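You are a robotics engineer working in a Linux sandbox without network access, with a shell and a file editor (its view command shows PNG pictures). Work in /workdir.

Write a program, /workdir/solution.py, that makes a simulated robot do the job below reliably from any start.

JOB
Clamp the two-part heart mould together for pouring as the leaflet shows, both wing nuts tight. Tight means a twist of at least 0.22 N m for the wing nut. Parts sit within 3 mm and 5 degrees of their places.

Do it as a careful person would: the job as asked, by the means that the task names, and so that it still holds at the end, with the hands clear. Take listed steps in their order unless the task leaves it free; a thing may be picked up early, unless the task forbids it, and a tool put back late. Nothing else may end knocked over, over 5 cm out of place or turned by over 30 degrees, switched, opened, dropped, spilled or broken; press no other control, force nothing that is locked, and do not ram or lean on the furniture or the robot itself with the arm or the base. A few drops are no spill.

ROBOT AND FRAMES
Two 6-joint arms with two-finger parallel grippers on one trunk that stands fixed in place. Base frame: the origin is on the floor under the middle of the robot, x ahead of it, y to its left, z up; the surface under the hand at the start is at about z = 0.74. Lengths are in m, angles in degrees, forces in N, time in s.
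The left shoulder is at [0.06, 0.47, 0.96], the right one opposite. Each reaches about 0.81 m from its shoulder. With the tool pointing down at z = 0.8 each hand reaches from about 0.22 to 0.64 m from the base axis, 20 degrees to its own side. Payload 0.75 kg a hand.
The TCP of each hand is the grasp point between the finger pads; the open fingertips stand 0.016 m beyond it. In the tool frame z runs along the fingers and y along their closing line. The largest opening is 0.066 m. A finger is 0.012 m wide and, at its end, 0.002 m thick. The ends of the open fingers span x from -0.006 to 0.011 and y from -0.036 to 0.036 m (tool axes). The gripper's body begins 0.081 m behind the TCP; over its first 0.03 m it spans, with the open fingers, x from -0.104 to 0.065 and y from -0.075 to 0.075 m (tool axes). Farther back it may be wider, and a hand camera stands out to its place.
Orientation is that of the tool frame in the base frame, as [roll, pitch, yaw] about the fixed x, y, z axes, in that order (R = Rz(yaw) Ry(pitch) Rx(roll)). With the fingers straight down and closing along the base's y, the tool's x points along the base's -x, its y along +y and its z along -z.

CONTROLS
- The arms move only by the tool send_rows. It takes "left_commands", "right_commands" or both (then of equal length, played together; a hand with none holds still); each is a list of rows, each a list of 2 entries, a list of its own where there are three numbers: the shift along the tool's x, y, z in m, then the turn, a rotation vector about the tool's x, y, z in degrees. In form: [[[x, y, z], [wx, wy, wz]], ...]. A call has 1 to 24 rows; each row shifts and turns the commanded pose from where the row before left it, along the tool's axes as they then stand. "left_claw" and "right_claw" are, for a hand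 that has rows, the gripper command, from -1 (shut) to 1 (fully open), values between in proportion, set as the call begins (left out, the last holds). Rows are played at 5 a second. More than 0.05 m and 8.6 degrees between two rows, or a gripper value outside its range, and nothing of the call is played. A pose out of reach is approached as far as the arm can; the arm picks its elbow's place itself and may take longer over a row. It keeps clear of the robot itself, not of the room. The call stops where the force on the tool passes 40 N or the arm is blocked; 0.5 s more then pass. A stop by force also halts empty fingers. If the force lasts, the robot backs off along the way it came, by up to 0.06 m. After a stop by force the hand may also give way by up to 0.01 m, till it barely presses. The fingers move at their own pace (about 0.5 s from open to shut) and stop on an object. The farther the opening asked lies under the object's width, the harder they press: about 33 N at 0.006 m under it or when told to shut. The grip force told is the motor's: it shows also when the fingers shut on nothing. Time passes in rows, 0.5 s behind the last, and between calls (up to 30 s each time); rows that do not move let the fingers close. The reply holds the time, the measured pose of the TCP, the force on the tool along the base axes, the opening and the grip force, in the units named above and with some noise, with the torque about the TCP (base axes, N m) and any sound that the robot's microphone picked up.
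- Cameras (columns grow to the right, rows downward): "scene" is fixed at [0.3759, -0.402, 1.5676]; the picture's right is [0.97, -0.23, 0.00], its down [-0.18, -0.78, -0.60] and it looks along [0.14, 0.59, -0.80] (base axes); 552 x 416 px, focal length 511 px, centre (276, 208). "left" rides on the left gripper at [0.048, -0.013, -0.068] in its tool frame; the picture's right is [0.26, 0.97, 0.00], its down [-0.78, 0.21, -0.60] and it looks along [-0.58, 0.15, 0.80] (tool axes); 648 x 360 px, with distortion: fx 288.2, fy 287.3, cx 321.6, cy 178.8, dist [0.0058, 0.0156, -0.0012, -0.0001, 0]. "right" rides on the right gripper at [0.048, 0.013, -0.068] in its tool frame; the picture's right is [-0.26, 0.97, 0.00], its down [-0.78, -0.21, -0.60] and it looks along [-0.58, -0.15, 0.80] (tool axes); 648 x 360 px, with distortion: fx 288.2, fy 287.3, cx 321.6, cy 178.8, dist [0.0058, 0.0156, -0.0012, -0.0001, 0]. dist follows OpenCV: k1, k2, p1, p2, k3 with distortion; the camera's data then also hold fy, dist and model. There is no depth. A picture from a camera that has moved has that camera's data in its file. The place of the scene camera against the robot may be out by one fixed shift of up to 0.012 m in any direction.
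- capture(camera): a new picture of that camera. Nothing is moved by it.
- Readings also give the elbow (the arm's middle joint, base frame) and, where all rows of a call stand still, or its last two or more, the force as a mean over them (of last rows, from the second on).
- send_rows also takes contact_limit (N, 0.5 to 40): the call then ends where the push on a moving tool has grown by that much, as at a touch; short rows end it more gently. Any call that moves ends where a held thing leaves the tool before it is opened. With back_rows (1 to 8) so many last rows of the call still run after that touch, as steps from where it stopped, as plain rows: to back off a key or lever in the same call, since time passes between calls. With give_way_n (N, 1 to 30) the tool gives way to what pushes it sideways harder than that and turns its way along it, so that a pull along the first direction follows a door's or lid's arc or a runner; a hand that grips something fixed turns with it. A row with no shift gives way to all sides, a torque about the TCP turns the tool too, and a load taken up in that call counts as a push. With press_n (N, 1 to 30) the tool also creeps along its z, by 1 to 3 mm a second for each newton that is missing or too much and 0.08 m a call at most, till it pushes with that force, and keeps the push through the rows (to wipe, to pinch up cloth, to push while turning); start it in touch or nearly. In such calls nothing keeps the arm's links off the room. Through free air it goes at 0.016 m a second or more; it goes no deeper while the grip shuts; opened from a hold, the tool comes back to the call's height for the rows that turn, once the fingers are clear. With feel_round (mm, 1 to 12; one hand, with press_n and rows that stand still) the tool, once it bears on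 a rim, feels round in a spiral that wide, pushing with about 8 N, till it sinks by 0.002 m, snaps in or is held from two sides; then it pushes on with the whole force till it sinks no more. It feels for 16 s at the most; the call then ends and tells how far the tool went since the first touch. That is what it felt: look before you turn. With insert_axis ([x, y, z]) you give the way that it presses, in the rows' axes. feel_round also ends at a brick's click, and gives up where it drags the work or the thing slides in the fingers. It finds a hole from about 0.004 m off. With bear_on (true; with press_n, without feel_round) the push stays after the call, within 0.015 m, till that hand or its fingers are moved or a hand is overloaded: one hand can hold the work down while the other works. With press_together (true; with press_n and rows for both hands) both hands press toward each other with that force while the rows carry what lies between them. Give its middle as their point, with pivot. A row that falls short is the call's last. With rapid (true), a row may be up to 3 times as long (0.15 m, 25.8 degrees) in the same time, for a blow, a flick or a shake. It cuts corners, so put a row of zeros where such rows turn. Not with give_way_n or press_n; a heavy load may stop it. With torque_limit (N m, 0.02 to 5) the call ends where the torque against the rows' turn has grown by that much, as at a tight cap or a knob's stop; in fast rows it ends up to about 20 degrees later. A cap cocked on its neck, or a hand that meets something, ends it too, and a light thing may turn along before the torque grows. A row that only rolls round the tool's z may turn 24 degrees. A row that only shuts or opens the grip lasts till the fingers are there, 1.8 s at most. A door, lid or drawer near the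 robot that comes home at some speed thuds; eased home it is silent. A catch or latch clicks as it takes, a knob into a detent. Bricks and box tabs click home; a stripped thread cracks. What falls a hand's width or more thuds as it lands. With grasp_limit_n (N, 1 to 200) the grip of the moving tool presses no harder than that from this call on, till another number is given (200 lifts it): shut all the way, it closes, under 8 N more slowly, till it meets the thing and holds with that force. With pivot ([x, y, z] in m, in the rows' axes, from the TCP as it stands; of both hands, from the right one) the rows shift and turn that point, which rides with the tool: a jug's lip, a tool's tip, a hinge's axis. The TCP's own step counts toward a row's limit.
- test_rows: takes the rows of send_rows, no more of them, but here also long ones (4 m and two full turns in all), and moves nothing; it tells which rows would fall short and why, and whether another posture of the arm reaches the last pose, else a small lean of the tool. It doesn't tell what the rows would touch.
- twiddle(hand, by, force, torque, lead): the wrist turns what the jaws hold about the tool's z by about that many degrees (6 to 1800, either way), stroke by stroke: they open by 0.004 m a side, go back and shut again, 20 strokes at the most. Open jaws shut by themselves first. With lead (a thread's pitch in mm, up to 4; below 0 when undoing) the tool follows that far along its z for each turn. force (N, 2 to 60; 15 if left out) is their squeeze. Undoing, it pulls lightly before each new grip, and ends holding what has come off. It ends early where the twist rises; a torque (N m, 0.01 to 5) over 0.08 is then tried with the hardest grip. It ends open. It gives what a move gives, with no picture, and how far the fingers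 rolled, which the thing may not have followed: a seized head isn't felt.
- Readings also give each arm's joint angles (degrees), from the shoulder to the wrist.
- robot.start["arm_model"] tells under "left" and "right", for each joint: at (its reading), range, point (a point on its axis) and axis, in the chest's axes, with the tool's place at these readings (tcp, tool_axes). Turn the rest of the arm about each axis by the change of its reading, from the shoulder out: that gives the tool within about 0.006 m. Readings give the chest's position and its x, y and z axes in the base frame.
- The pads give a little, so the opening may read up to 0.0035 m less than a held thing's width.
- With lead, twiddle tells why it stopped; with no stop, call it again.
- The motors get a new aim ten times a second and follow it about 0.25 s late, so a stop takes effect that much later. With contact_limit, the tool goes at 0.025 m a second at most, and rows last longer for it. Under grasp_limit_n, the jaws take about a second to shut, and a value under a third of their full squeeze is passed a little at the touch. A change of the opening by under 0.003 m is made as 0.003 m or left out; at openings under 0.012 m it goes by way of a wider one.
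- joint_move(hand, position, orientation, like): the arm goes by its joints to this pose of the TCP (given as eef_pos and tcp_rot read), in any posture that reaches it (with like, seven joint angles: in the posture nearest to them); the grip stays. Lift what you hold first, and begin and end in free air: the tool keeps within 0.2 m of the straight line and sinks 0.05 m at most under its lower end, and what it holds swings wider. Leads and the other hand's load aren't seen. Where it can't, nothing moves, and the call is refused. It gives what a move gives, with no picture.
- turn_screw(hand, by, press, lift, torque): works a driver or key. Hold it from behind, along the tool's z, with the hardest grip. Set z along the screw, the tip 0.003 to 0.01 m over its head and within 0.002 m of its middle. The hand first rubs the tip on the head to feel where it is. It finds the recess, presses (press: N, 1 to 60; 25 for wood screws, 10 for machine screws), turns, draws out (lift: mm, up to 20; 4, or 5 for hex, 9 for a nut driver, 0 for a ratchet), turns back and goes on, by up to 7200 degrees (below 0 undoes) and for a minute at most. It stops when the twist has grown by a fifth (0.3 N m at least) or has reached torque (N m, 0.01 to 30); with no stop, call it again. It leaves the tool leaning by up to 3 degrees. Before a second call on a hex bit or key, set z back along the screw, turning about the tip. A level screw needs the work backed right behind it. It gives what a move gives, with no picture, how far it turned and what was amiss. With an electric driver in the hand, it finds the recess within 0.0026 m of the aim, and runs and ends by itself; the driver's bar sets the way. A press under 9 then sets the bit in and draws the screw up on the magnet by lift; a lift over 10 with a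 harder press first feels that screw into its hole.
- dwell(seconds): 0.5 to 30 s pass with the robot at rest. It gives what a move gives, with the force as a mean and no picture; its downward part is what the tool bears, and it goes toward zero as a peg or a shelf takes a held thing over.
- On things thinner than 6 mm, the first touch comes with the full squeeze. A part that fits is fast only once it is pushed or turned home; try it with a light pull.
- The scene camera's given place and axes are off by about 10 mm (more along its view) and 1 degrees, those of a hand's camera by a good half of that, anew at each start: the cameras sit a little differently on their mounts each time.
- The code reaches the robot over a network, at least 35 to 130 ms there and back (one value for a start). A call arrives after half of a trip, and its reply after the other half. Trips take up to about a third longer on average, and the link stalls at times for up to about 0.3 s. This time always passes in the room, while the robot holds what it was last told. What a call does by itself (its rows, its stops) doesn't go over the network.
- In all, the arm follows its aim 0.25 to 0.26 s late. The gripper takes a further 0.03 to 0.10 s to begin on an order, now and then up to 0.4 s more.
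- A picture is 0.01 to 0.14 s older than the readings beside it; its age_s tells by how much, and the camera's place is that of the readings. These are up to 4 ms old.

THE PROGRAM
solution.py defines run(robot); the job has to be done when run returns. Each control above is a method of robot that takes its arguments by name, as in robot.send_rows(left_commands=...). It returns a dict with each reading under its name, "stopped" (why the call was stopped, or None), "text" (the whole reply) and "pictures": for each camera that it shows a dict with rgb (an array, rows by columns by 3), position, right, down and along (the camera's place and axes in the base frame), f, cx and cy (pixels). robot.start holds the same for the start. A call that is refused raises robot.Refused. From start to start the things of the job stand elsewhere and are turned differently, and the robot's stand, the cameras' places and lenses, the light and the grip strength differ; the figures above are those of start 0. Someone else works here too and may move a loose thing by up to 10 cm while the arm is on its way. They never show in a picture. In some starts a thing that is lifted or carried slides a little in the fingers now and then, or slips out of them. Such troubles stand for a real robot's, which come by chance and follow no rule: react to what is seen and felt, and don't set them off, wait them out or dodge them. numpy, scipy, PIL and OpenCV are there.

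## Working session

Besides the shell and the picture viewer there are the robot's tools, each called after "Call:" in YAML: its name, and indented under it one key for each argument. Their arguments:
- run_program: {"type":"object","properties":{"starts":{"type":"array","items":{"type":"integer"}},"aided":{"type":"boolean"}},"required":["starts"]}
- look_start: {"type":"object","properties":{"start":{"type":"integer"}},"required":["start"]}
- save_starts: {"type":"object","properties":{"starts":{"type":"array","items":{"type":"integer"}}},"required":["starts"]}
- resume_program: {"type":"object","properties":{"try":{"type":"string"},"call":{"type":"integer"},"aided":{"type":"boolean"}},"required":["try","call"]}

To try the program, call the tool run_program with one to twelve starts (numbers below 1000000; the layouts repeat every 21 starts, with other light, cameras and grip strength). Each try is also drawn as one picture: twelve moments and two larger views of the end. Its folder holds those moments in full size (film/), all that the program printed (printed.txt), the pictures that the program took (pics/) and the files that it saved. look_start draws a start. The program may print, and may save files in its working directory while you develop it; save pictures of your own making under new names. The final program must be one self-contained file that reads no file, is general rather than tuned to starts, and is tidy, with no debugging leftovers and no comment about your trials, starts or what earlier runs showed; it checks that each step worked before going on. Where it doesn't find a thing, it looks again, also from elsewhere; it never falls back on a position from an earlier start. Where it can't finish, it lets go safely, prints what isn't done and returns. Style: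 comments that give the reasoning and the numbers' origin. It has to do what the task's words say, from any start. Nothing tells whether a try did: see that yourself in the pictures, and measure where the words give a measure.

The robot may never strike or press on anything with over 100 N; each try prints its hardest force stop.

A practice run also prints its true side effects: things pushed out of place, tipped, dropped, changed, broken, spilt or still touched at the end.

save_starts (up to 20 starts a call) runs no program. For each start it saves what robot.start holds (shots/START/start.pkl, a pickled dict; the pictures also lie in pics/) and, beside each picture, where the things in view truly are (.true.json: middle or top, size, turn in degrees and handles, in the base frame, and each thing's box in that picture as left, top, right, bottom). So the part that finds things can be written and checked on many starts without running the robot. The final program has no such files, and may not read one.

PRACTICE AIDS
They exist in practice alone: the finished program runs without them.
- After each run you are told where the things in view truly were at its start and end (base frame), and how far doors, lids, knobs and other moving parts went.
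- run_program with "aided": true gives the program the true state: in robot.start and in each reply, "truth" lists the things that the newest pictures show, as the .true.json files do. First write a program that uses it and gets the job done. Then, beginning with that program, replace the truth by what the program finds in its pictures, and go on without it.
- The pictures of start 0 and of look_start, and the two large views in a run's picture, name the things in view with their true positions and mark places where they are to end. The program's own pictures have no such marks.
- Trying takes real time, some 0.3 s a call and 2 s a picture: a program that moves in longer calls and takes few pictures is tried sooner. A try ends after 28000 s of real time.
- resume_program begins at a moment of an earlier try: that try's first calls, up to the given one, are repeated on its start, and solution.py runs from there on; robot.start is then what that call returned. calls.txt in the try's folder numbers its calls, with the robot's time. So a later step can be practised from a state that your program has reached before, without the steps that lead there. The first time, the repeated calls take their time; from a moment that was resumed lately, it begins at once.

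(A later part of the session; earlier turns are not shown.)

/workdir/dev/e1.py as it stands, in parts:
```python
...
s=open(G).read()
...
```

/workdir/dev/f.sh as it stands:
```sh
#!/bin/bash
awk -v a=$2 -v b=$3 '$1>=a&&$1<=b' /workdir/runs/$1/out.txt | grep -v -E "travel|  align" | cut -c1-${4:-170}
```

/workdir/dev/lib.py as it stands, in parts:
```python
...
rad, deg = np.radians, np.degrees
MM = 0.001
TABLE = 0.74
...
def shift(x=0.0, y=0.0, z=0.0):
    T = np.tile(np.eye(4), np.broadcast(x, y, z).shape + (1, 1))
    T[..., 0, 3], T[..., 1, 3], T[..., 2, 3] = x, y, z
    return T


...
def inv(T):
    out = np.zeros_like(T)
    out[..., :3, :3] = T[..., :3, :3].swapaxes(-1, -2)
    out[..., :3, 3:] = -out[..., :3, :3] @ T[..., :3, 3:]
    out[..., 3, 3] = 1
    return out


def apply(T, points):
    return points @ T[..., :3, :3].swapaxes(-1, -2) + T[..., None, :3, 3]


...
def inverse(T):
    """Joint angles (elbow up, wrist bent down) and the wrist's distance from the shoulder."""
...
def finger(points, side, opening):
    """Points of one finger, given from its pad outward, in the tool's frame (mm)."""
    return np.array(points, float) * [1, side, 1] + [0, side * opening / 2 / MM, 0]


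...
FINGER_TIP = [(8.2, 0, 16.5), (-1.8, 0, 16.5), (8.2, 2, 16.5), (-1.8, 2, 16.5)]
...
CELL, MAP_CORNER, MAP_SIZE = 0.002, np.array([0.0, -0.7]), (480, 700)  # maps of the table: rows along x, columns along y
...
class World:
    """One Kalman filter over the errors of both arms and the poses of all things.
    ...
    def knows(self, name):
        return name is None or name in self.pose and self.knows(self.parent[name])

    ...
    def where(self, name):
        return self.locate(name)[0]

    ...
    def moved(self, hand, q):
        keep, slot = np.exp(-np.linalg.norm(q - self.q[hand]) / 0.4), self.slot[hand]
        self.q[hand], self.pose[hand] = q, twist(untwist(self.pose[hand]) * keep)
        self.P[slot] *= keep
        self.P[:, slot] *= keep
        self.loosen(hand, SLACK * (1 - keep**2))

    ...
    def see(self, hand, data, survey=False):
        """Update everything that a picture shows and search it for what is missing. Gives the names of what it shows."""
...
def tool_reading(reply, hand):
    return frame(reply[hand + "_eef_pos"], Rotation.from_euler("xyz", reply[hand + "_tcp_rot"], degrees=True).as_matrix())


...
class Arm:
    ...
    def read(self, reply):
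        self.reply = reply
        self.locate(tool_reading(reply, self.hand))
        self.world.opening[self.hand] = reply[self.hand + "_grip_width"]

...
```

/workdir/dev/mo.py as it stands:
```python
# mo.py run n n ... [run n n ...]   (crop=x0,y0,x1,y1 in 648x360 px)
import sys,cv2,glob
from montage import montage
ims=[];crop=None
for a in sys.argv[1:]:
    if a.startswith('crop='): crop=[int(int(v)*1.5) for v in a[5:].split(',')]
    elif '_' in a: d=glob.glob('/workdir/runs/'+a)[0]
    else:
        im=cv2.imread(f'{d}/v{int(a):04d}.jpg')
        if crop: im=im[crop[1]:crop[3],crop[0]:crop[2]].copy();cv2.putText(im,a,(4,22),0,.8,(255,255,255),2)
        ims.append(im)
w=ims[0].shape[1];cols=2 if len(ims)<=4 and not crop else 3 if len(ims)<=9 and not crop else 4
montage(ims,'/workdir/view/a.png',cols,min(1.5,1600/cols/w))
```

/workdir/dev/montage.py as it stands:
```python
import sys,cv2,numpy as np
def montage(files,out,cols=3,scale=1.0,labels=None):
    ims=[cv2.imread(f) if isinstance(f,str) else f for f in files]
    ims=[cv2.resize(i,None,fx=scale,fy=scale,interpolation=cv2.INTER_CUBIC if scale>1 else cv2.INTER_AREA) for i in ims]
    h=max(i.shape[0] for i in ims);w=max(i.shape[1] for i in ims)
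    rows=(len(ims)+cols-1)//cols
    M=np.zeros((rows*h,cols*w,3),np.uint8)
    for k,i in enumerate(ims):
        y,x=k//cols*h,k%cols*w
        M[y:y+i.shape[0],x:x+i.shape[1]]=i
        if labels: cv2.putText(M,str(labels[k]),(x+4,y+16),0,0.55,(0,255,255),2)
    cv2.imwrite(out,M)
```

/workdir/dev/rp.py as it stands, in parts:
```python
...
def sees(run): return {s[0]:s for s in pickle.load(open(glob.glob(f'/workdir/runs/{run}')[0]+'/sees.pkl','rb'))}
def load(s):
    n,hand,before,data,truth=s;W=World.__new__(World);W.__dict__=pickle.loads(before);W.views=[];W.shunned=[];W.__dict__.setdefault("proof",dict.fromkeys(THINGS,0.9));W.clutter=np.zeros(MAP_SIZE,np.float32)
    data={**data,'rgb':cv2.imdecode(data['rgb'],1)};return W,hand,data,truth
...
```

```bash
cd /workdir/dev; awk '$1>=285&&$1<=402' /workdir/runs/044_start96/out.txt | grep -v -E "travel" | cut -c1-190; awk '$1>=185&&$1<=224' /workdir/runs/044_start94/out.txt | cut -c1-190
```

```text
 286   advance [(1.1, -0.5, -0.8)]
 288   see l blue^:0.88/152[ 3.2 -0.4  0.6 -0.3  0.3]
 291   advance [(1.2, -0.6, 1.9), (1.4, -0.8, 2.0), (0.1, 0.6, -2.1)]
 291   align [0.6]
 297   advance [(1.1, -1.3, 20.3), (0.4, -0.2, 15.6), (-0.5, 0.4, 10.8), (0.4, -0.1, 7.4), (0.5, 0.0, 4.2), (0.8, -0.1, 4.0)]
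 299   see l blue^:0.91/152[ 2.6 -0.3  0.4  0.2  0.3]
 299 left 0.5 proud 0.4 0.1
 299   centre [ 0.99 -0.03  0.24 -0.01 -0.21 -0.31]
 302   align [2.5, 2.3, 0.3]
 304   see l blue^:0.90/152[ 2.7 -1.   0.5 -0.6  0.1]
 304   centre [ 1.08 -1.62  9.25  0.02  0.15 -0.1 ]
 307   align [2.3, 0.6, 0.5]
 309   see l blue^:0.88/152[ 3.2 -0.7  0.2 -0.6  0.2]
 309   centre [ 1.7  -1.36  6.03 -0.14 -0.05 -0.13]
 312   align [0.9, 0.9, 0.3]
 314   see l blue^:0.90/152[ 2.8 -0.9  1.3 -0.2 -0.5]
 314   centre [ 1.25 -1.69  5.06 -0.44  0.01  0.27]
 315   align [0.1]
 317   see l blue^:0.92/152[ 2.9 -0.9  0.8 -0.5 -0.6]
 323   see l blue:0.95/160[ 2.8 -1.   0.3 -0.6  0.3]
 326   see l pink:0.79/85[ 2.4 -0.1  0.2 -0.4  0.1] blue:0.92/220[ 2.6 -0.8  0.3 -0.5  0.4]
 326 placed? blue False [ 1.52 -1.47  0.1  -0.28 -0.1  -0.16]
 326 route blue left 2.8 False [ 9.  0. 22.] 20.0
 329   see l pink!:0.00/64 blue:0.97/198[ 2.7 -0.8  0.4 -0.5  0.5]
 332   see l pink!:0.00/47 blue:0.95/148[ 2.7 -0.9  0.5 -0.5  0.5]
 335   see l blue:0.95/168[ 2.7 -0.9  0.6 -0.5  0.5]
 336   advance [(0.1, -1.0, 0.6)]
 336   align [1.1]
 339   advance [(-3.5, -0.4, 10.0), (-1.0, -0.8, 4.7), (1.0, -0.8, 0.3)]
 339   align [1.3]
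 340 width 0.053
 344   see l blue^:0.93/148[ 2.7 -0.5  0.8 -0.1  0.1]
 344 destination [0.45 0.   0.77] True
 347   see l blue^:0.91/147[ 2.3 -1.   1.1 -0.5  0.3]
 349   advance [(2.0, 0.1, 15.8), (1.2, -0.7, 0.8)]
 351   see l blue^:0.95/147[ 2.2 -0.4  1.3 -0.6  0.2]
 354   advance [(2.0, -0.4, 2.9), (2.1, -0.7, 2.5), (1.7, -0.2, -0.9)]
 356   align [1.7, 0.9, 0.6]
 361   advance [(1.5, -0.1, 18.7), (0.8, 0.5, 14.0), (0.6, 1.1, 9.2), (-0.0, 0.8, 3.8), (1.0, -0.1, 4.0)]
 363   see l blue^:0.86/147[ 2.8 -0.7  0.7 -0.6  0.3]
 363 left 0.5 proud 0.5 0.2
 363   centre [ 1.56 -1.57  0.37  0.23 -0.3  -0.19]
 365   align [0.8, 0.1]
 367   see l blue^:0.83/147[ 1.9 -0.5  0.4 -0.5  0.2]
 367   centre [ 0.64 -1.39  2.11  0.12 -0.18 -0.21]
 374   align [1.2, 1.2, 0.6, 0.7, 1.0, 0.8]
 376   see l blue^:0.86/147[ 2.6 -0.7  0.7 -0.2  0.2]
 376   centre [ 1.25 -1.64  4.4  -0.05 -0.17  0.07]
 383   align [1.6, 1.1, 0.6, 1.5, 1.5, 0.5]
 385   see l blue^:0.91/147[ 2.5 -0.2  0.6 -0.4  0.5]
 385   centre [ 1.06 -2.22  5.33 -0.29 -0.25 -0.07]
 392   align [2.0, 1.2, 1.4, 1.5, 1.2, 1.4]
 394   see l blue^:0.85/147[ 2.4 -0.8  0.9 -0.1  0.3]
 400   see l blue:0.94/161[ 2.5 -0.9  0.4 -0.2  0.4]
 400 placed? blue True [ 0.9   0.35  0.13 -0.21  0.13  0.11]
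 400 ===== lay the bar on t=343.6 real=631
 400 route bar right 18.3 True [89. -3. 12.] 40.0
 189   advance [(0.3, -0.5, 19.9), (0.3, -0.8, 16.3), (0.5, -0.8, 13.1), (0.4, -0.8, 9.9), (0.4, -1.1, 6.8), (0.3, -0.5, 4.7), (0.4, -0.4, 4.5)]
 191   see l blue^:0.87/155[-1.4 -1.1  1.6  0.4  0.1]
 191 left 1.0 proud 1.3 1.2
 191   centre [ 0.84 -2.08  1.22 -0.11 -0.05  0.01]
 198   align [0.7, 0.7, 0.9, 0.8, 0.8, 0.7]
 200   see l blue^:0.91/155[-1.2 -0.5  2.1 -0.4 -0.5]
 200   centre [ 2.07 -2.56  3.78 -0.45 -0.5   0.2 ]
 203   align [2.0, 1.8, 0.3]
 205   see l blue^:0.91/155[-1.3 -0.5  2.1  0.2  0.1]
 205   centre [ 0.97 -1.51  4.72 -0.13 -0.23 -0.14]
 206   align [0.5]
 208   see l blue^:0.91/155[-1.1 -0.7  1.3  0.2  0.2]
 208   centre [ 1.17 -1.71  4.95 -0.27 -0.3  -0.14]
 215   align [1.9, 1.8, 0.6, 0.6, 0.6, 0.6]
 217   see l blue^:0.88/155[-1.3 -0.8  1.9 -0.5  0.2]
 223   see l blue:0.96/173[-1.3  0.3  0.6 -0.5  0.4]
 223 placed? blue True [-0.59 -0.84  0.15 -0.02 -0.22  0.06]
 223 ===== lay the bar on t=210.5 real=386
 223 route bar right 5.7 False [50.  0. 18.] 25.0
 223 travel 1 0.012
 224 travel 1 0.012
```

```bash
cd /workdir/dev; ./f.sh 044_start89 335 900 150 | grep -v -E "advance" | head -120
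```

```text
 335   see r nut 1:0.93/143[ 3.  -5.7  0.4 -0.2 -0.2]
 340 width 0.0371
 344   see r nut 1^:0.79/144[ 2.2 -6.7 -0.9 -0.4 -2.2]
 344 destination [ 0.43 -0.23  0.75] False
 345 REFUSED it found no way there; nothing moved [  34.98   55.29   54.27  -17.03   37.84 -150.97] {'hand': 'right', 'position': [0.42841043145457436
 350   upset nut 1
 350   see r nut 1^:0.90/148[ 2.6 -5.1  0.5 -0.5  1.1]
 361   see r nut 1!:0.34/117
 364   found nut 1 0.85 [ 0.42 -0.23  0.75]
 364   see r block:1.00/133 funnel:0.94/131 nut 2:0.96/44 nut 1:0.97/56[ 1.6 -4.7 -0.7 -1.8 -0.8]
 364 route nut 1 right 12.9 False [ 0. 10.  7.] 115.0
 368   see r nut 1:0.95/101[ 1.6 -4.5 -0.6 -1.3 -1. ]
 371   see r nut 1:0.93/141[ 1.6 -4.5 -0.6 -1.2 -1.1]
 378 width 0.0374
 382   see r nut 1^:0.77/134[ 1.8 -3.9  0.5 -0.5  0.7]
 382 destination [ 0.42 -0.19  0.75] False
 385   see r nut 1^:0.88/135[ 2.5 -3.9  0.7 -0.4  0. ]
 395   see r nut 1:0.92/114[ 2.7 -3.9  0.3 -0.4  0.1]
 395 route nut 1 right 6.7 False [ 0. 11. 17.] 65.0
 398   see r nut 1:0.95/94[ 2.7 -3.9  0.3 -0.4  0.1]
 401   see r nut 1:0.88/129[ 2.7 -3.9  0.3 -0.4  0.1]
 406 width 0.0
 410 TROUBLE missed nut 1
 417   see r base:0.86/109[ 4.  -3.7 -0.2 -0.2  0.1] pink!:0.13/53 nut 1!:0.07/79
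 421   found nut 1 0.62 [ 0.46 -0.21  0.75]
 421   see r base:0.90/31[ 4.  -3.7 -0.2 -0.1  0.1] nut 1:0.74/53[ 2.  -4.2 -0.6  0.9 -1. ]
 425   see l base:0.95/181[ 4.  -3.6 -0.2 -0.1  0.1] pink!:0.00/71
 425 route nut 1 right 12.9 False [ 0. 10.  7.] 115.0
 430   see r base:0.91/67[ 4.1 -3.5 -0.2 -0.2  0.1] nut 1:0.90/104[ 2.1 -4.3 -0.7 -0.7 -1. ]
 433   see r base:0.89/42[ 4.2 -3.5 -0.2 -0.2  0.1] nut 1:0.89/142[ 2.2 -4.2 -0.6 -0.6 -1. ]
 439 width 0.0374
 443   see r base:0.96/40[ 4.2 -3.4 -0.2 -0.2  0.1] nut 1^:0.83/136[ 2.  -3.7 -0.2  1.4 -3. ]
 443 destination [ 0.41 -0.17  0.75] False
 446   see r base!:0.47/8 nut 1^:0.80/133[ 2.6 -4.2 -0.3  0.  -3.2]
 456   see r base:0.95/46[ 4.7 -3.1 -0.3 -0.1  0.1] nut 1:0.94/115[ 2.8 -3.6  0.3 -0.4  0.1]
 456 route nut 1 right 6.8 False [ 0. 11. 17.] 65.0
 459   see r base:0.93/121[ 4.7 -3.1 -0.2 -0.1  0.1] nut 1:0.93/97[ 3.  -3.6  0.3 -0.2  0.1]
 462   see r base:0.92/83[ 4.7 -3.1 -0.2 -0.1  0.1] nut 1:0.91/129[ 2.9 -3.6  0.3 -0.3  0.1]
 467 width 0.0
 471 TROUBLE missed nut 1
 478   see r base:0.87/110[ 4.7 -3.1 -0.2 -0.1  0.1] pink!:0.15/54 nut 1!:0.22/58
 478 REFUSED it found no way there; nothing moved [17.71 49.24 72.75 49.27 91.04 32.87] {'hand': 'right', 'position': [0.3898287628130582, -0.17922297
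 483   see r base:0.89/31[ 4.7 -3.1 -0.2 -0.1  0.1] nut 1!:0.07/94
 487   found nut 1 0.81 [ 0.42 -0.18  0.76]
 487   see r base:0.89/109[ 4.7 -3.1 -0.2 -0.1  0.1] pink!:0.15/54 nut 1:0.93/79[ 3.1 -4.1 -0.3  0.  -0. ]
 491   see l base:0.94/181[ 4.7 -3.1 -0.3 -0.1  0.1] pink!:0.00/72 nut 1:0.89/37[ 3.2 -4.  -0.3 -0.  -0. ]
 491 route nut 1 right 9.1 True [ 0.  6. -0.] 170.0
 495   see r base:0.97/70[ 4.7 -3.1 -0.3 -0.1  0.1] pink!:0.20/42 nut 1:0.88/69[ 3.2 -3.9 -0.3  0.  -0. ]
 498   see r base:0.99/28[ 4.7 -3.1 -0.3 -0.1  0.1] nut 1:0.58/90[ 3.2 -3.8 -0.2  0.  -0. ]
 504 width 0.0374
 508   see r base!:0.99/9 nut 1^:0.91/115[ 3.3 -3.7  1.2 -0.4  0.7]
 508 destination [ 0.42 -0.18  0.76] False
 511   see r base!:0.99/8 nut 1^:0.91/115[ 3.5 -4.2  0.6  0.   0.6]
 521   see r base:0.99/47 pink!:0.20/34 nut 1:0.86/75
 521 route nut 1 right 9.1 True [ 0.  6. -0.] 170.0
 524   see r base:0.97/71 pink!:0.22/42 nut 1:0.90/71
 527   see r base:0.99/27 nut 1:0.62/89
 533 width 0.0374
 537   see r nut 1^:0.89/116[ 3.4 -3.9  0.3  0.2  0. ]
 537 destination [ 0.42 -0.18  0.76] False
 540   see r nut 1^:0.88/116[ 3.6 -3.6  0.6  0.   1.4]
 551   see r base:0.99/45[ 4.7 -3.3 -0.3 -0.1  0.1] pink!:0.10/33 nut 1:0.90/74[ 3.2 -3.3 -0.2 -0.3 -0. ]
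 551 route nut 1 right 9.1 True [ 0.  6. -0.] 170.0
 554   see r base:0.97/70[ 4.7 -3.3 -0.3 -0.1  0.1] pink!:0.18/41 nut 1:0.93/68[ 3.2 -3.4 -0.2 -0.2 -0. ]
 557   see r base:0.99/27[ 4.7 -3.3 -0.3 -0.1  0.1] nut 1:0.64/90[ 3.2 -3.4 -0.1 -0.3 -0. ]
 562 width 0.0374
 566   see r base!:1.00/9 nut 1^:0.90/115[ 3.6 -3.2  0.5  0.8 -1.9]
 566 destination [ 0.42 -0.18  0.76] False
 569   see r nut 1^:0.90/113[ 3.3 -3.3  1.1  0.6  1.7]
 579   see r base:0.99/43[ 4.7 -3.3 -0.3 -0.1  0.1] pink!:0.12/31 nut 1:0.90/74[ 3.2 -4.2 -0.1  0.2 -0. ]
 579 route nut 1 right 9.1 True [ 0.  6. -0.] 170.0
 582   see r base:0.97/69[ 4.7 -3.3 -0.3 -0.1  0.1] pink!:0.19/40 nut 1:0.93/68[ 3.2 -4.2 -0.1  0.3 -0. ]
 585   see r base:1.00/28[ 4.7 -3.3 -0.3 -0.1  0.1] nut 1:0.57/90[ 3.2 -4.2 -0.1  0.2 -0. ]
 590 width 0.0374
 594   see r base!:1.00/9 nut 1^:0.89/116[ 2.9 -4.   1.3  0.5 -1. ]
 594 destination [ 0.42 -0.18  0.76] False
 597   see r nut 1^:0.88/115[ 3.5 -4.3  1.5  0.4  0.6]
 607   see r base:0.98/45[ 4.7 -3.3 -0.3 -0.1  0.1] pink!:0.20/33 nut 1:0.92/74[ 3.6 -4.  -0.1 -0.  -0. ]
 607 route nut 1 right 9.1 True [ 0.  6. -0.] 170.0
 610   see r base:0.97/69[ 4.7 -3.3 -0.3 -0.1  0.1] pink!:0.20/39 nut 1:0.90/70[ 3.6 -4.  -0.1 -0.1 -0. ]
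 613   see r base:0.99/27[ 4.7 -3.3 -0.3 -0.1  0.1] nut 1:0.67/90[ 3.7 -4.  -0.  -0.1 -0.1]
 618 width 0.0374
 622   see r base!:0.99/8 nut 1^:0.91/114[ 3.3 -3.5  1.3 -0.3 -0.5]
 622 destination [ 0.42 -0.18  0.76] False
 625   see r nut 1^:0.92/112[ 3.  -4.1  1.1 -0.   0.7]
 636   see r base:0.99/47 pink!:0.17/34 nut 1:0.89/75
 636 route nut 1 right 9.1 True [ 0.  6. -0.] 170.0
 639   see r base:0.97/69 pink!:0.21/39 nut 1:0.92/70
 642   see r base:0.99/26 nut 1:0.66/89
 647 width 0.0374
 651   see r nut 1^:0.90/116[ 3.7 -3.7  0.7 -0.3 -0.1]
 651 destination [ 0.42 -0.18  0.76] False
 654   see r nut 1^:0.90/116[ 3.1 -4.3  1.   0.1  1.1]
 664   see r base:0.99/45[ 4.7 -3.4 -0.3 -0.1  0.1] pink!:0.17/33 nut 1:0.90/77[ 3.7 -3.9  0.  -0.6 -0.1]
 664 route nut 1 right 9.1 True [ 0.  6. -0.] 170.0
 667   see r base:0.98/68[ 4.7 -3.4 -0.3 -0.1  0.1] pink!:0.24/39 nut 1:0.92/71[ 3.8 -4.   0.  -0.5 -0.1]
 670   see r base:0.99/27[ 4.7 -3.4 -0.3 -0.1  0.1] nut 1:0.68/90[ 3.8 -4.   0.  -0.5 -0.1]
 679 width 0.0374
 683   see r nut 1^:0.87/119[ 3.5 -4.3  0.7  0.5  0.4]
 683 destination [ 0.43 -0.18  0.76] False
 686   see r nut 1^:0.86/120[ 3.5 -4.1  0.4  0.3  0.3]
 696   see r base:0.99/45[ 4.7 -3.4 -0.4 -0.1  0.1] pink!:0.21/32 nut 1:0.90/76[ 2.9 -3.7  0.1  0.1 -0.1]
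 696 route nut 1 right 9.1 True [ 0.  6. -0.] 170.0
 699   see r base:0.97/68[ 4.7 -3.4 -0.4 -0.1  0.1] pink!:0.22/38 nut 1:0.90/69[ 2.9 -3.7  0.1  0.2 -0.1]
 702   see r base:1.00/27[ 4.7 -3.4 -0.4 -0.1  0.1] nut 1:0.61/91[ 2.9 -3.7  0.1  0.1 -0.1]
 708 width 0.0374
 712   see r nut 1^:0.89/115[ 3.5 -4.6  1.5  0.1 -0.4]
 712 destination [ 0.43 -0.18  0.76] False
 715   see r nut 1^:0.89/115[ 3.  -3.8  0.6 -0.   0.6]
 726   see r base:0.99/46[ 4.7 -3.5 -0.4 -0.1  0.1] pink!:0.26/33 nut 1:0.90/75[ 3.4 -3.6  0.1  0.1 -0.1]
 726 route nut 1 right 9.1 True [ 0.  6. -0.] 170.0
 729   see r base:0.98/68[ 4.7 -3.5 -0.4 -0.1  0.1] pink!:0.24/38 nut 1:0.95/71[ 3.4 -3.6  0.1  0.2 -0.1]
 732   see r base:0.99/28[ 4.7 -3.5 -0.4 -0.1  0.1] nut 1:0.49/90[ 3.4 -3.6  0.1  0.  -0.1]
 737 width 0.0374
 741   see r base!:1.00/10 nut 1^:0.88/116[ 2.6 -4.4  0.5 -0.  -0.1]
 741 destination [ 0.43 -0.18  0.76] False
 744   see r base!:0.99/9 nut 1^:0.89/116[ 3.2 -3.9  1.  -0.1  0.7]
 754   see r base:0.99/46[ 4.7 -3.5 -0.4 -0.1  0.1] pink!:0.25/32 nut 1:0.91/77[ 2.9 -3.8  0.1 -0.1 -0.1]
 754 route nut 1 right 9.1 True [ 0.  6. -0.] 170.0
 757   see r base:0.98/68[ 4.7 -3.5 -0.4 -0.1  0.1] pink!:0.22/37 nut 1:0.89/70[ 3.  -3.9  0.1  0.  -0.1]
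```

```bash
cd /workdir/dev; cat lj.py; python3 - <<'EOF'
import pickle,numpy as np
np.set_printoptions(precision=2,suppress=True,linewidth=200)
for run,a,b in (('044_start96',291,318),('044_start94',187,218)):
  print(run)
  for n,nm,k,r in pickle.load(open(f'/workdir/runs/{run}/log.pkl','rb')):
    if a<=n<=b:
        if nm=='capture':
            t={x['name']:x for x in r['truth']}
            print(n,nm,*[(np.array(t[x]['centre'])*1e3).round() for x in ('blue mould half','pink mould half') if x in t],[x['tilt'] for x in r['truth'] if x['name']=='core pin']);continue
        print(n,nm[:5],np.array(k['position'])*1e3 if 'position' in k else '',np.array(r['left_eef_pos'])*1e3,np.array(r['left_joint angles']),np.array(k['like'])-r['left_joint angles'] if 'like' in k else '')
EOF
```

```text
# lj.py run hand n0 n1: command - reading per joint, force
import sys,pickle,glob,numpy as np
from lib import *
np.set_printoptions(precision=2,suppress=True,linewidth=220,formatter={'float':lambda x:f'{x:6.2f}'})
run,h,a,b=sys.argv[1:5];h=dict(l='left',r='right')[h]
sh=shift(0.06,0.47*(1 if h=='left' else -1),0.96)
for n,nm,k,r in pickle.load(open(glob.glob('/workdir/runs/'+run)[0]+'/log.pkl','rb')):
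    if int(a)<=n<=int(b):
        if nm=='capture': print(n,'   ',*[f"{t['name'][-8:]} {np.array(t['centre'])*1e3} y{t['yaw']} t{t['tilt']}" for t in r.get('truth',[]) if any(w in t['name'] for w in sys.argv[5:])])
        elif nm=='joint_move':
            m=np.array([-1,1,1,-1,1,-1] if h=='left' else [1]*6)
            c=np.delete(k['like'],2)*m;q=np.delete(r[h+'_joint angles'],2)*m
            print(n,'cmd',c[:5],'c-q',(c-q)[:6],'p',np.array(r[h+'_eef_pos'])*1e3,'F',np.array(r[h+'_contact_force']).round(1))
044_start96
291 joint [446.93   1.31 846.1 ] [442.    6.2 819.7] [  53.3   56.3    0.    45.5   -8.8   71.5 -137.5] [-0.1  -2.35  0.   -0.42 -0.02  0.09 -0.23]
292 joint [447.63   0.65 828.23] [442.9   4.5 817.6] [  53.3   56.6    0.    45.2   -8.8   71.  -137.5] [-0.1  -0.53  0.   -0.87 -0.11 -0.07 -0.09]
293 joint [445.07   4.01 820.74] [442.3   5.6 812.9] [  53.3   56.8    0.    45.7   -8.8   70.5 -137.5] [-0.1  -0.59  0.   -0.29 -0.11  0.17 -0.06]
294 joint [445.73   2.79 817.67] [441.6   6.1 808.2] [  53.3   57.3    0.    45.8   -8.8   70.4 -137.5] [-0.1  -0.76  0.   -0.42 -0.08 -0.33 -0.04]
295 joint [445.76   4.42 811.37] [442.4   5.7 804.8] [  53.3   57.6    0.    45.8   -8.8   69.9 -137.5] [-0.1  -0.7   0.    0.12 -0.43 -0.41  0.36]
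296 joint [445.61   4.28 807.99] [442.6   5.8 801.6] [  53.3   57.9    0.    45.8   -8.9   69.6 -137.5] [-0.1  -0.75  0.    0.27 -0.29 -0.52  0.38]
297 joint [445.01   3.09 806.94] [442.8   5.8 801.3] [  53.2   57.7    0.    46.4   -8.9   69.  -137.4] [ 0.   -0.52  0.   -0.19  0.06 -0.31  0.25]
298 dwell  [442.9   5.7 801.3] [  53.2   57.6    0.    46.4   -8.9   69.  -137.5] 
299 capture [446.   1. 781.] [445.   1. 762.] [0, 1]
300 joint [450.46  -3.76 835.85] [444.9   2.8 811.3] [  53.3   57.7    0.    44.3   -8.9   70.6 -137.2] [-0.1  -2.11  0.   -0.35  0.07 -0.41 -0.01]
301 joint [448.66  -2.6  835.38] [444.5   2.5 812. ] [  53.3   57.7    0.    44.1   -8.7   70.9 -137.6] [-0.1  -2.11  0.   -0.15  0.13 -0.14  0.03]
302 joint [447.28  -1.17 835.01] [442.9   3.8 809.8] [  53.3   57.7    0.    44.6   -8.6   70.9 -137.6] [-0.1  -2.11  0.   -0.65  0.13  0.43  0.02]
303 dwell  [442.8   3.9 809.8] [  53.3   57.6    0.    44.7   -8.6   70.9 -137.6] 
304 capture [446.   0. 790.] [445.   1. 762.] [5, 6]
305 joint [449.46  -1.31 830.76] [444.5   2.9 810.1] [  53.3   57.6    0.    44.8   -8.8   70.2 -137.5] [-0.1  -2.15  0.    0.4  -0.28 -0.73  0.3 ]
306 joint [447.75  -0.27 830.32] [443.2   4.3 806.5] [  53.3   57.6    0.    45.5   -8.8   69.8 -137.5] [-0.1  -2.15  0.   -0.3  -0.02  0.2   0.2 ]
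307 joint [447.29  -0.48 830.23] [443.1   4.3 806.6] [  53.3   57.6    0.    45.5   -8.7   69.8 -137.5] [-0.1  -2.15  0.   -0.3   0.03  0.23  0.27]
308 dwell  [443.1   4.3 806.8] [  53.3   57.5    0.    45.5   -8.7   69.8 -137.5] 
309 capture [446.   0. 787.] [445.   1. 762.] [6, 6]
310 joint [448.65  -1.88 830.53] [443.2   3.6 807. ] [  53.2   57.5    0.    45.6   -8.6   69.6 -137.5] [ 0.   -2.09  0.   -0.3  -0.18 -0.24  0.27]
311 joint [448.23  -1.29 830.41] [443.2   3.6 807.1] [  53.2   57.5    0.    45.6   -8.6   69.6 -137.5] [ 0.   -2.09  0.   -0.3  -0.18 -0.03  0.34]
312 joint [447.81  -0.69 830.28] [442.8   4.1 805.8] [  53.2   57.5    0.    45.9   -8.6   69.4 -137. ] [ 0.   -2.09  0.   -0.6  -0.17  0.39 -0.09]
313 dwell  [442.8   4.2 805.9] [  53.2   57.4    0.    46.    -8.6   69.4 -137. ] 
314 capture [446.   0. 785.] [445.   1. 762.] [6, 6]
315 joint [448.57  -1.72 830.55] [442.7   4.3 806.1] [  53.2   57.4    0.    45.9   -8.6   69.4 -137.4] [ 0.   -2.06  0.   -0.46 -0.2  -0.11 -0.06]
316 dwell  [443.1   4.1 806.2] [  53.2   57.4    0.    45.9   -8.6   69.4 -137.4] 
317 capture [446.   0. 786.] [445.   1. 762.] [6, 5]
318 send_  [443.1   4.  806.9] [  53.2   57.4    0.    45.8   -8.6   69.5 -137.4] 
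044_start94
187 joint [334.9   15.92 800.9 ] [334.2  17.9 796.5] [ 57.8  42.3   0.   77.1   3.   54.5 148.2] [ 0.08 -0.63  0.    0.17  0.04 -0.28 -0.12]
188 joint [335.51  16.29 797.77] [334.2  18.6 794.4] [ 57.8  42.4   0.   77.4   3.1  54.1 148. ] [ 0.08 -0.42  0.   -0.06 -0.3  -0.27  0.1 ]
189 joint [335.12  15.83 795.81] [334.2  18.6 794.2] [ 57.8  42.4   0.   77.4   3.   54.  148.1] [ 0.08 -0.2   0.   -0.05  0.02 -0.42  0.03]
190 dwell  [334.1  18.5 794.2] [ 57.8  42.4   0.   77.4   3.1  54.1 148. ] 
191 capture [336.  20. 781.] [336.  20. 762.] [0, 0]
192 joint [336.98  13.47 816.9 ] [333.4  18.8 795.4] [ 57.8  42.3   0.   77.4   3.1  54.4 148.2] [ 0.08 -2.39  0.   -0.11 -0.24  0.2   0.08]
193 joint [337.57  13.61 816.91] [333.4  19.1 795.8] [ 57.8  42.2   0.   77.4   3.1  54.5 148.2] [ 0.08 -2.29  0.   -0.11 -0.44  0.04  0.03]
194 joint [338.16  13.48 816.95] [333.9  19.8 795.2] [ 57.8  42.1   0.   77.7   2.8  54.1 148. ] [ 0.08 -2.19  0.   -0.41 -0.28  0.32  0.15]
195 joint [338.25  12.72 817.07] [334.   19.8 795.3] [ 57.8  42.1   0.   77.7   2.8  54.1 148. ] [ 0.08 -2.19  0.   -0.41 -0.16  0.12  0.21]
196 joint [338.21  11.96 817.18] [334.   19.8 795.6] [ 57.8  42.    0.   77.7   2.8  54.1 148. ] [ 0.08 -2.09  0.   -0.41 -0.   -0.06  0.24]
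197 joint [338.17  11.21 817.3 ] [334.1  19.6 796. ] [ 57.8  42.    0.   77.7   2.8  54.2 148. ] [ 0.08 -2.09  0.   -0.41  0.16 -0.34  0.28]
198 joint [338.05  10.63 817.38] [334.9  17.9 796.3] [ 57.8  42.    0.   77.7   2.8  53.6 148.3] [ 0.08 -2.09  0.   -0.41  0.31  0.14  0.02]
199 dwell  [334.9  17.9 796.5] [ 57.8  42.    0.   77.7   2.8  53.6 148.3] 
200 capture [337.  19. 783.] [336.  20. 762.] [2, 3]
201 joint [336.51  13.24 816.92] [332.5  20.1 796.4] [ 57.8  41.9   0.   77.7   3.1  54.5 147.8] [ 0.08 -2.    0.   -0.38 -0.05  0.08  0.26]
202 joint [337.99  12.28 817.13] [333.5  20.7 796.7] [ 57.8  41.9   0.   77.7   2.8  54.5 148.5] [ 0.08 -2.    0.   -0.38  0.   -0.39 -0.17]
203 joint [338.49  10.75 817.39] [333.8  19.3 797. ] [ 57.8  41.9   0.   77.7   2.9  54.2 148. ] [ 0.08 -2.    0.   -0.38  0.06 -0.54 -0.13]
204 dwell  [333.9  19.1 797.3] [ 57.8  41.9   0.   77.7   2.9  54.2 148. ] 
205 capture [336.  20. 784.] [336.  20. 762.] [0, 0]
206 joint [337.7   11.85 817.21] [334.4  18.8 797.6] [ 57.8  41.9   0.   77.6   2.9  54.1 148. ] [ 0.08 -1.99  0.   -0.31  0.07 -0.    0.34]
207 dwell  [334.4  18.7 797.8] [ 57.8  41.8   0.   77.6   2.9  54.1 148. ] 
208 capture [336.  20. 785.] [336.  20. 762.] [0, 0]
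209 joint [334.12  17.35 800.07] [333.   20.4 794.4] [ 57.8  42.2   0.   77.7   2.9  54.4 148.3] [ 0.08 -0.47  0.   -0.42  0.09  0.21  0.02]
210 joint [335.13  16.01 800.26] [333.1  20.3 794.6] [ 57.8  42.3   0.   77.4   2.9  54.7 148.3] [ 0.08 -0.57  0.   -0.12  0.06 -0.57 -0.2 ]
211 joint [336.05  14.7  800.46] [334.4  18.6 794.4] [ 57.8  42.3   0.   77.4   2.9  54.  148. ] [ 0.08 -0.57  0.   -0.12  0.05 -0.34 -0.13]
212 joint [335.71  15.09 800.4 ] [334.4  18.6 794.4] [ 57.8  42.3   0.   77.4   2.9  54.  148. ] [ 0.08 -0.57  0.   -0.12  0.07 -0.19 -0.08]
213 joint [335.37  15.48 800.34] [334.4  18.6 794.3] [ 57.8  42.3   0.   77.4   2.9  54.  148. ] [ 0.08 -0.57  0.   -0.12  0.09 -0.04 -0.03]
214 joint [335.03  15.86 800.28] [334.4  18.6 794.3] [ 57.8  42.3   0.   77.4   2.9  54.  148. ] [ 0.08 -0.57  0.   -0.12  0.12  0.11  0.02]
215 joint [334.69  16.25 800.22] [334.2  18.7 794.2] [ 57.8  42.4   0.   77.4   3.   54.1 148.2] [ 0.08 -0.67  0.   -0.12  0.04  0.15 -0.13]
216 dwell  [334.2  18.7 794.2] [ 57.8  42.4   0.   77.4   3.   54.1 148.2] 
217 capture [336.  20. 781.] [336.  20. 762.] [0, 0]
218 send_  [333.6  19.4 794. ] [ 57.8  42.4   0.   77.4   3.   54.4 148.2] 
```

```bash
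cd /workdir/dev; awk '($1>=395&&$1<=410)||($1>=456&&$1<=471)' /workdir/runs/044_start89/out.txt | cut -c1-170; python3 mo.py 044_start89 401 417 462 478
```

```text
 395   see r nut 1:0.92/114[ 2.7 -3.9  0.3 -0.4  0.1]
 395 route nut 1 right 6.7 False [ 0. 11. 17.] 65.0
 395 travel 1 0.012
 398   see r nut 1:0.95/94[ 2.7 -3.9  0.3 -0.4  0.1]
 398 travel 1 0.012
 401   see r nut 1:0.88/129[ 2.7 -3.9  0.3 -0.4  0.1]
 402   advance [(-0.0, 0.2, 0.5)]
 402   align [0.0]
 405   advance [(0.4, 5.3, 9.8), (1.2, 2.4, 5.3), (0.2, 1.1, 0.3)]
 405   align [0.9]
 406 width 0.0
 410 TROUBLE missed nut 1
 456   see r base:0.95/46[ 4.7 -3.1 -0.3 -0.1  0.1] nut 1:0.94/115[ 2.8 -3.6  0.3 -0.4  0.1]
 456 route nut 1 right 6.8 False [ 0. 11. 17.] 65.0
 456 travel 1 0.012
 459   see r base:0.93/121[ 4.7 -3.1 -0.2 -0.1  0.1] nut 1:0.93/97[ 3.  -3.6  0.3 -0.2  0.1]
 459 travel 1 0.012
 462   see r base:0.92/83[ 4.7 -3.1 -0.2 -0.1  0.1] nut 1:0.91/129[ 2.9 -3.6  0.3 -0.3  0.1]
 463   advance [(0.4, 0.8, 0.7)]
 463   align [0.9]
 466   advance [(3.9, -2.5, 8.7), (1.5, 0.1, 3.8), (0.7, 0.6, 0.8)]
 466   align [0.9]
 467 width 0.0
 471 TROUBLE missed nut 1
```

View /workdir/view/a.png

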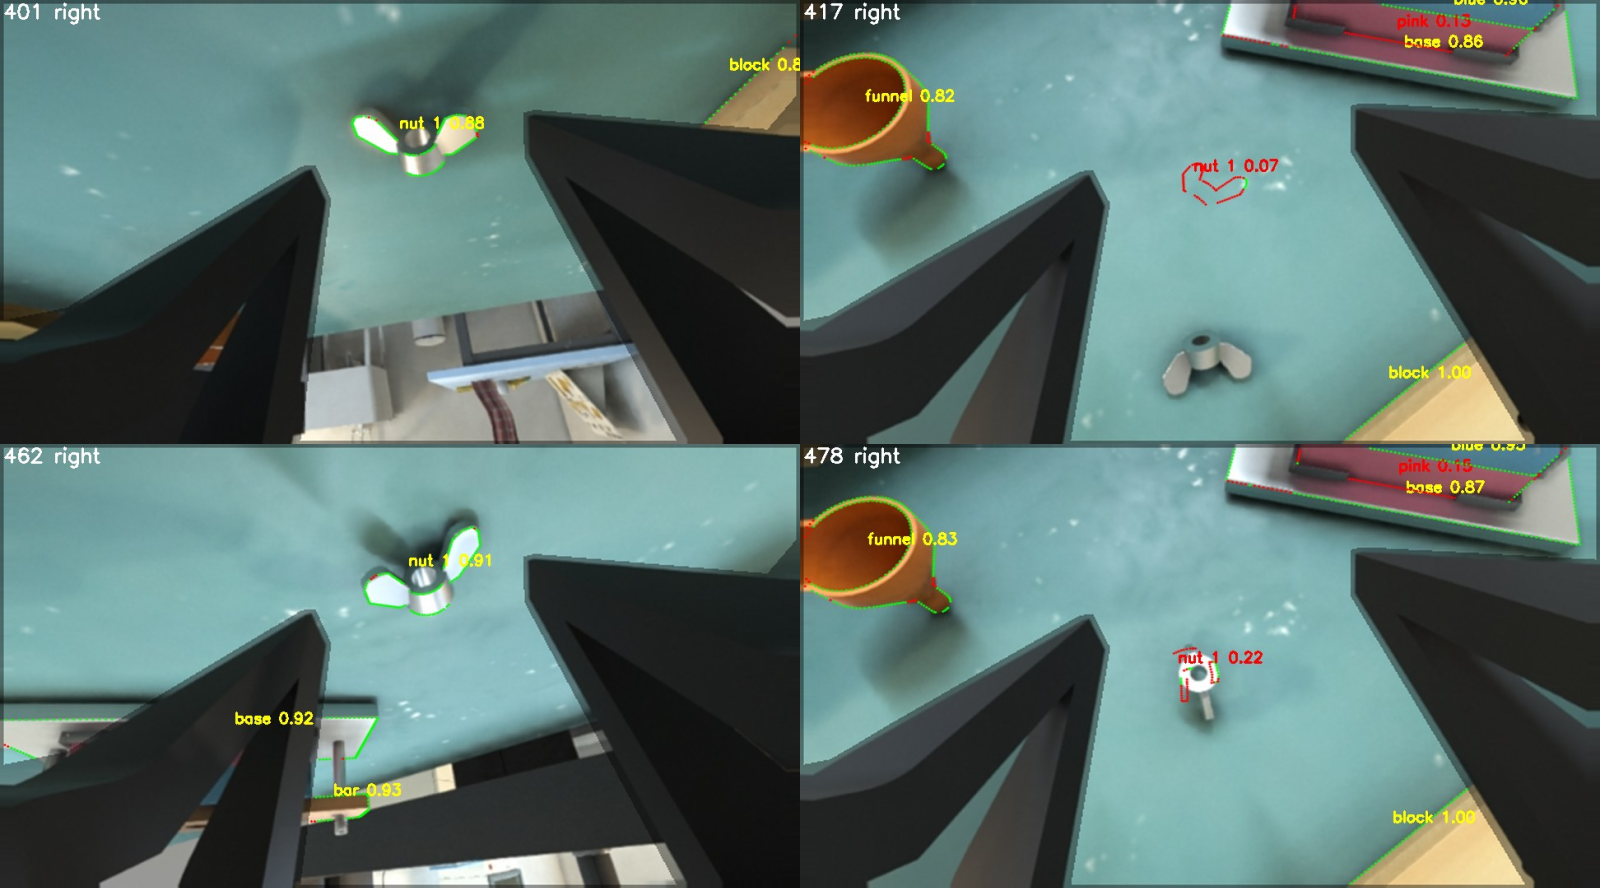

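```bash
cd /workdir/dev; cat > t17.py <<'EOF'
# nut grasps: roll of the nut, planned height of the fingertips, outcome
import glob,re,pickle,numpy as np,sys
from lib import *
rows=[]
for d in sorted(sum((glob.glob(f'/workdir/runs/{r}_start*') for r in sys.argv[1:]),[])):
    S={s[0]:s[2] for s in pickle.load(open(d+'/sees.pkl','rb'))};L=open(d+'/out.txt').read().split('\n');cur=None
    for i,l in enumerate(L):
        w=l.split()
        if len(w)<3: continue
        if w[1]=='route': cur=' '.join(w[2:4]) if w[2]=='nut' else None;rt=w
        if w[1]=='see': n=int(w[0])
        if w[1]=='advance': adv=re.findall(r'\(([^()]*)\)',l)[-1:]
        if w[1]=='width' and cur:
            W=World.__new__(World);W.__dict__=pickle.loads(S[n])
            if not W.knows(cur): continue
            T=W.where(cur);bad=any('TROUBLE' in x for x in L[i:i+5])
            rows.append((round(deg(np.arccos(T[2,2]))/10)*10,round(abs(deg(np.arcsin(T[2,0])))),rt[-1],rt[6],w[2],bad,d.split('/')[-1],w[0],adv))
import collections
C=collections.defaultdict(lambda:[0,0])
for r in rows: C[(r[0],r[1]//6*6,r[3])][r[5]]+=1
for k in sorted(C): print(k,C[k])
for r in sorted(rows):
    if r[5]: print(*r)
EOF
python3 t17.py 036 037 039 042 043 044
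```

```text
(0, 0, 'False') [131, 0]
(0, 0, 'True') [1, 0]
(10, 6, 'False') [1, 0]
(90, 0, 'False') [115, 1]
(90, 0, 'True') [17, 0]
(90, 18, 'False') [25, 9]
(120, 0, 'False') [14, 0]
(120, 0, 'True') [1, 0]
(180, 0, 'True') [13, 0]
90 0 70.0 False 0.0377 True 037_start145 739 ['-0.4, 0.3, -1.0']
90 18 45.0 False 0.0 True 036_start117 343 ['0.2, -0.0, 0.5']
90 18 45.0 False 0.0 True 037_start138 477 ['0.7, 0.4, 0.5']
90 18 65.0 False 0.0 True 039_start162 374 ['0.1, 0.2, -0.7']
90 18 65.0 False 0.0 True 044_start89 406 ['0.2, 1.1, 0.3']
90 18 65.0 False 0.0 True 044_start89 467 ['0.7, 0.6, 0.8']
90 18 65.0 False 0.0363 True 037_start142 635 ['-0.4, 0.3, -0.7']
90 18 65.0 False 0.0365 True 039_start179 549 ['0.2, 0.5, 0.3']
90 18 75.0 False 0.0 True 037_start128 625 ['-0.3, -0.8, -0.8']
90 19 60.0 False 0.0 True 039_start166 406 ['0.4, 0.4, 0.7']
```

```bash
cd /workdir/dev; cat > t18.py <<'EOF'
# rolled nut grasps: height of the fingertip edge over the low wing's tip at closing
import glob,re,pickle,numpy as np,sys
from lib import *
np.set_printoptions(precision=1,suppress=True,linewidth=220)
rows=[]
for d in sorted(sum((glob.glob(f'/workdir/runs/{r}_start*') for r in sys.argv[1:]),[])):
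    SS=pickle.load(open(d+'/sees.pkl','rb'));S={s[0]:s for s in SS};L=open(d+'/out.txt').read().split('\n');cur=None;log=None;first={}
    for i,l in enumerate(L):
        w=l.split()
        if len(w)<3: continue
        if w[1]=='route': cur=' '.join(w[2:4]) if w[2]=='nut' else None;rt=w
        if w[1]=='see': n=int(w[0])
        if w[1]=='width' and cur:
            k=first[cur]=first.get(cur,0)+1
            s=S[n];W=World.__new__(World);W.__dict__=pickle.loads(s[2]);W.views=[];W.bare=np.zeros(MAP_SIZE,bool);W.clutter=np.zeros(MAP_SIZE,np.float32)
            if not W.knows(cur) or abs(W.where(cur)[2,0])<0.2: continue
            hand=s[1];W.see(hand,{**s[3],'rgb':cv2.imdecode(s[3]['rgb'],1)});T=W.where(cur)
            log=log or {n:r for n,nm,k,r in pickle.load(open(d+'/log.pkl','rb'))}
            r=log[int(w[0])-1];sh=shift(0.06,0.47*(1 if hand=='left' else -1),0.96)
            W.moved(hand,inverse(inv(sh)@tool_reading(r,hand))[0]);tool=W.where(hand)
            tips=apply(inv(tool)@T,np.array([[19,0,15],[-19,0,15]])*MM)*1e3;low=0 if T[2,0]<0 else 1
            corners=(apply(tool,finger(FINGER_TIP[:2],np.sign(tips[low,1]),0.037)*MM)[:,2]-TABLE)*1e3
            bad=any('TROUBLE' in x for x in L[i:i+5])
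            rows.append((bad,rt[-1],k,w[2],'low',tips[low],'high',tips[1-low],'corners',corners,d.split('/')[-1],w[0]))
for r in sorted(rows,key=lambda r:(r[0],r[5][2])): print(*r)
EOF
OMP_NUM_THREADS=1 python3 t18.py 036 037 039 042 043 044
```

```text
Traceback (most recent call last):
  File "/workdir/dev/t18.py", line 17, in <module>
    hand=s[1];W.see(hand,{**s[3],'rgb':cv2.imdecode(s[3]['rgb'],1)});T=W.where(cur)
              ~~~~~^^^^^^^^^^^^^^^^^^^^^^^^^^^^^^^^^^^^^^^^^^^^^^^^^
  File "/workdir/dev/lib.py", line 727, in see
    shown = [name for name in self.things() if shape_of(name).colour and self.knows(name) and self.follow(picture, camera, name)]
                                                                                              ~~~~~~~~~~~^^^^^^^^^^^^^^^^^^^^^^^
  File "/workdir/dev/lib.py", line 864, in follow
    self.misses[name], self.proof[name] = 0, max(self.proof[name], sighting.score())
                                                 ^^^^^^^^^^
AttributeError: 'World' object has no attribute 'proof'
```

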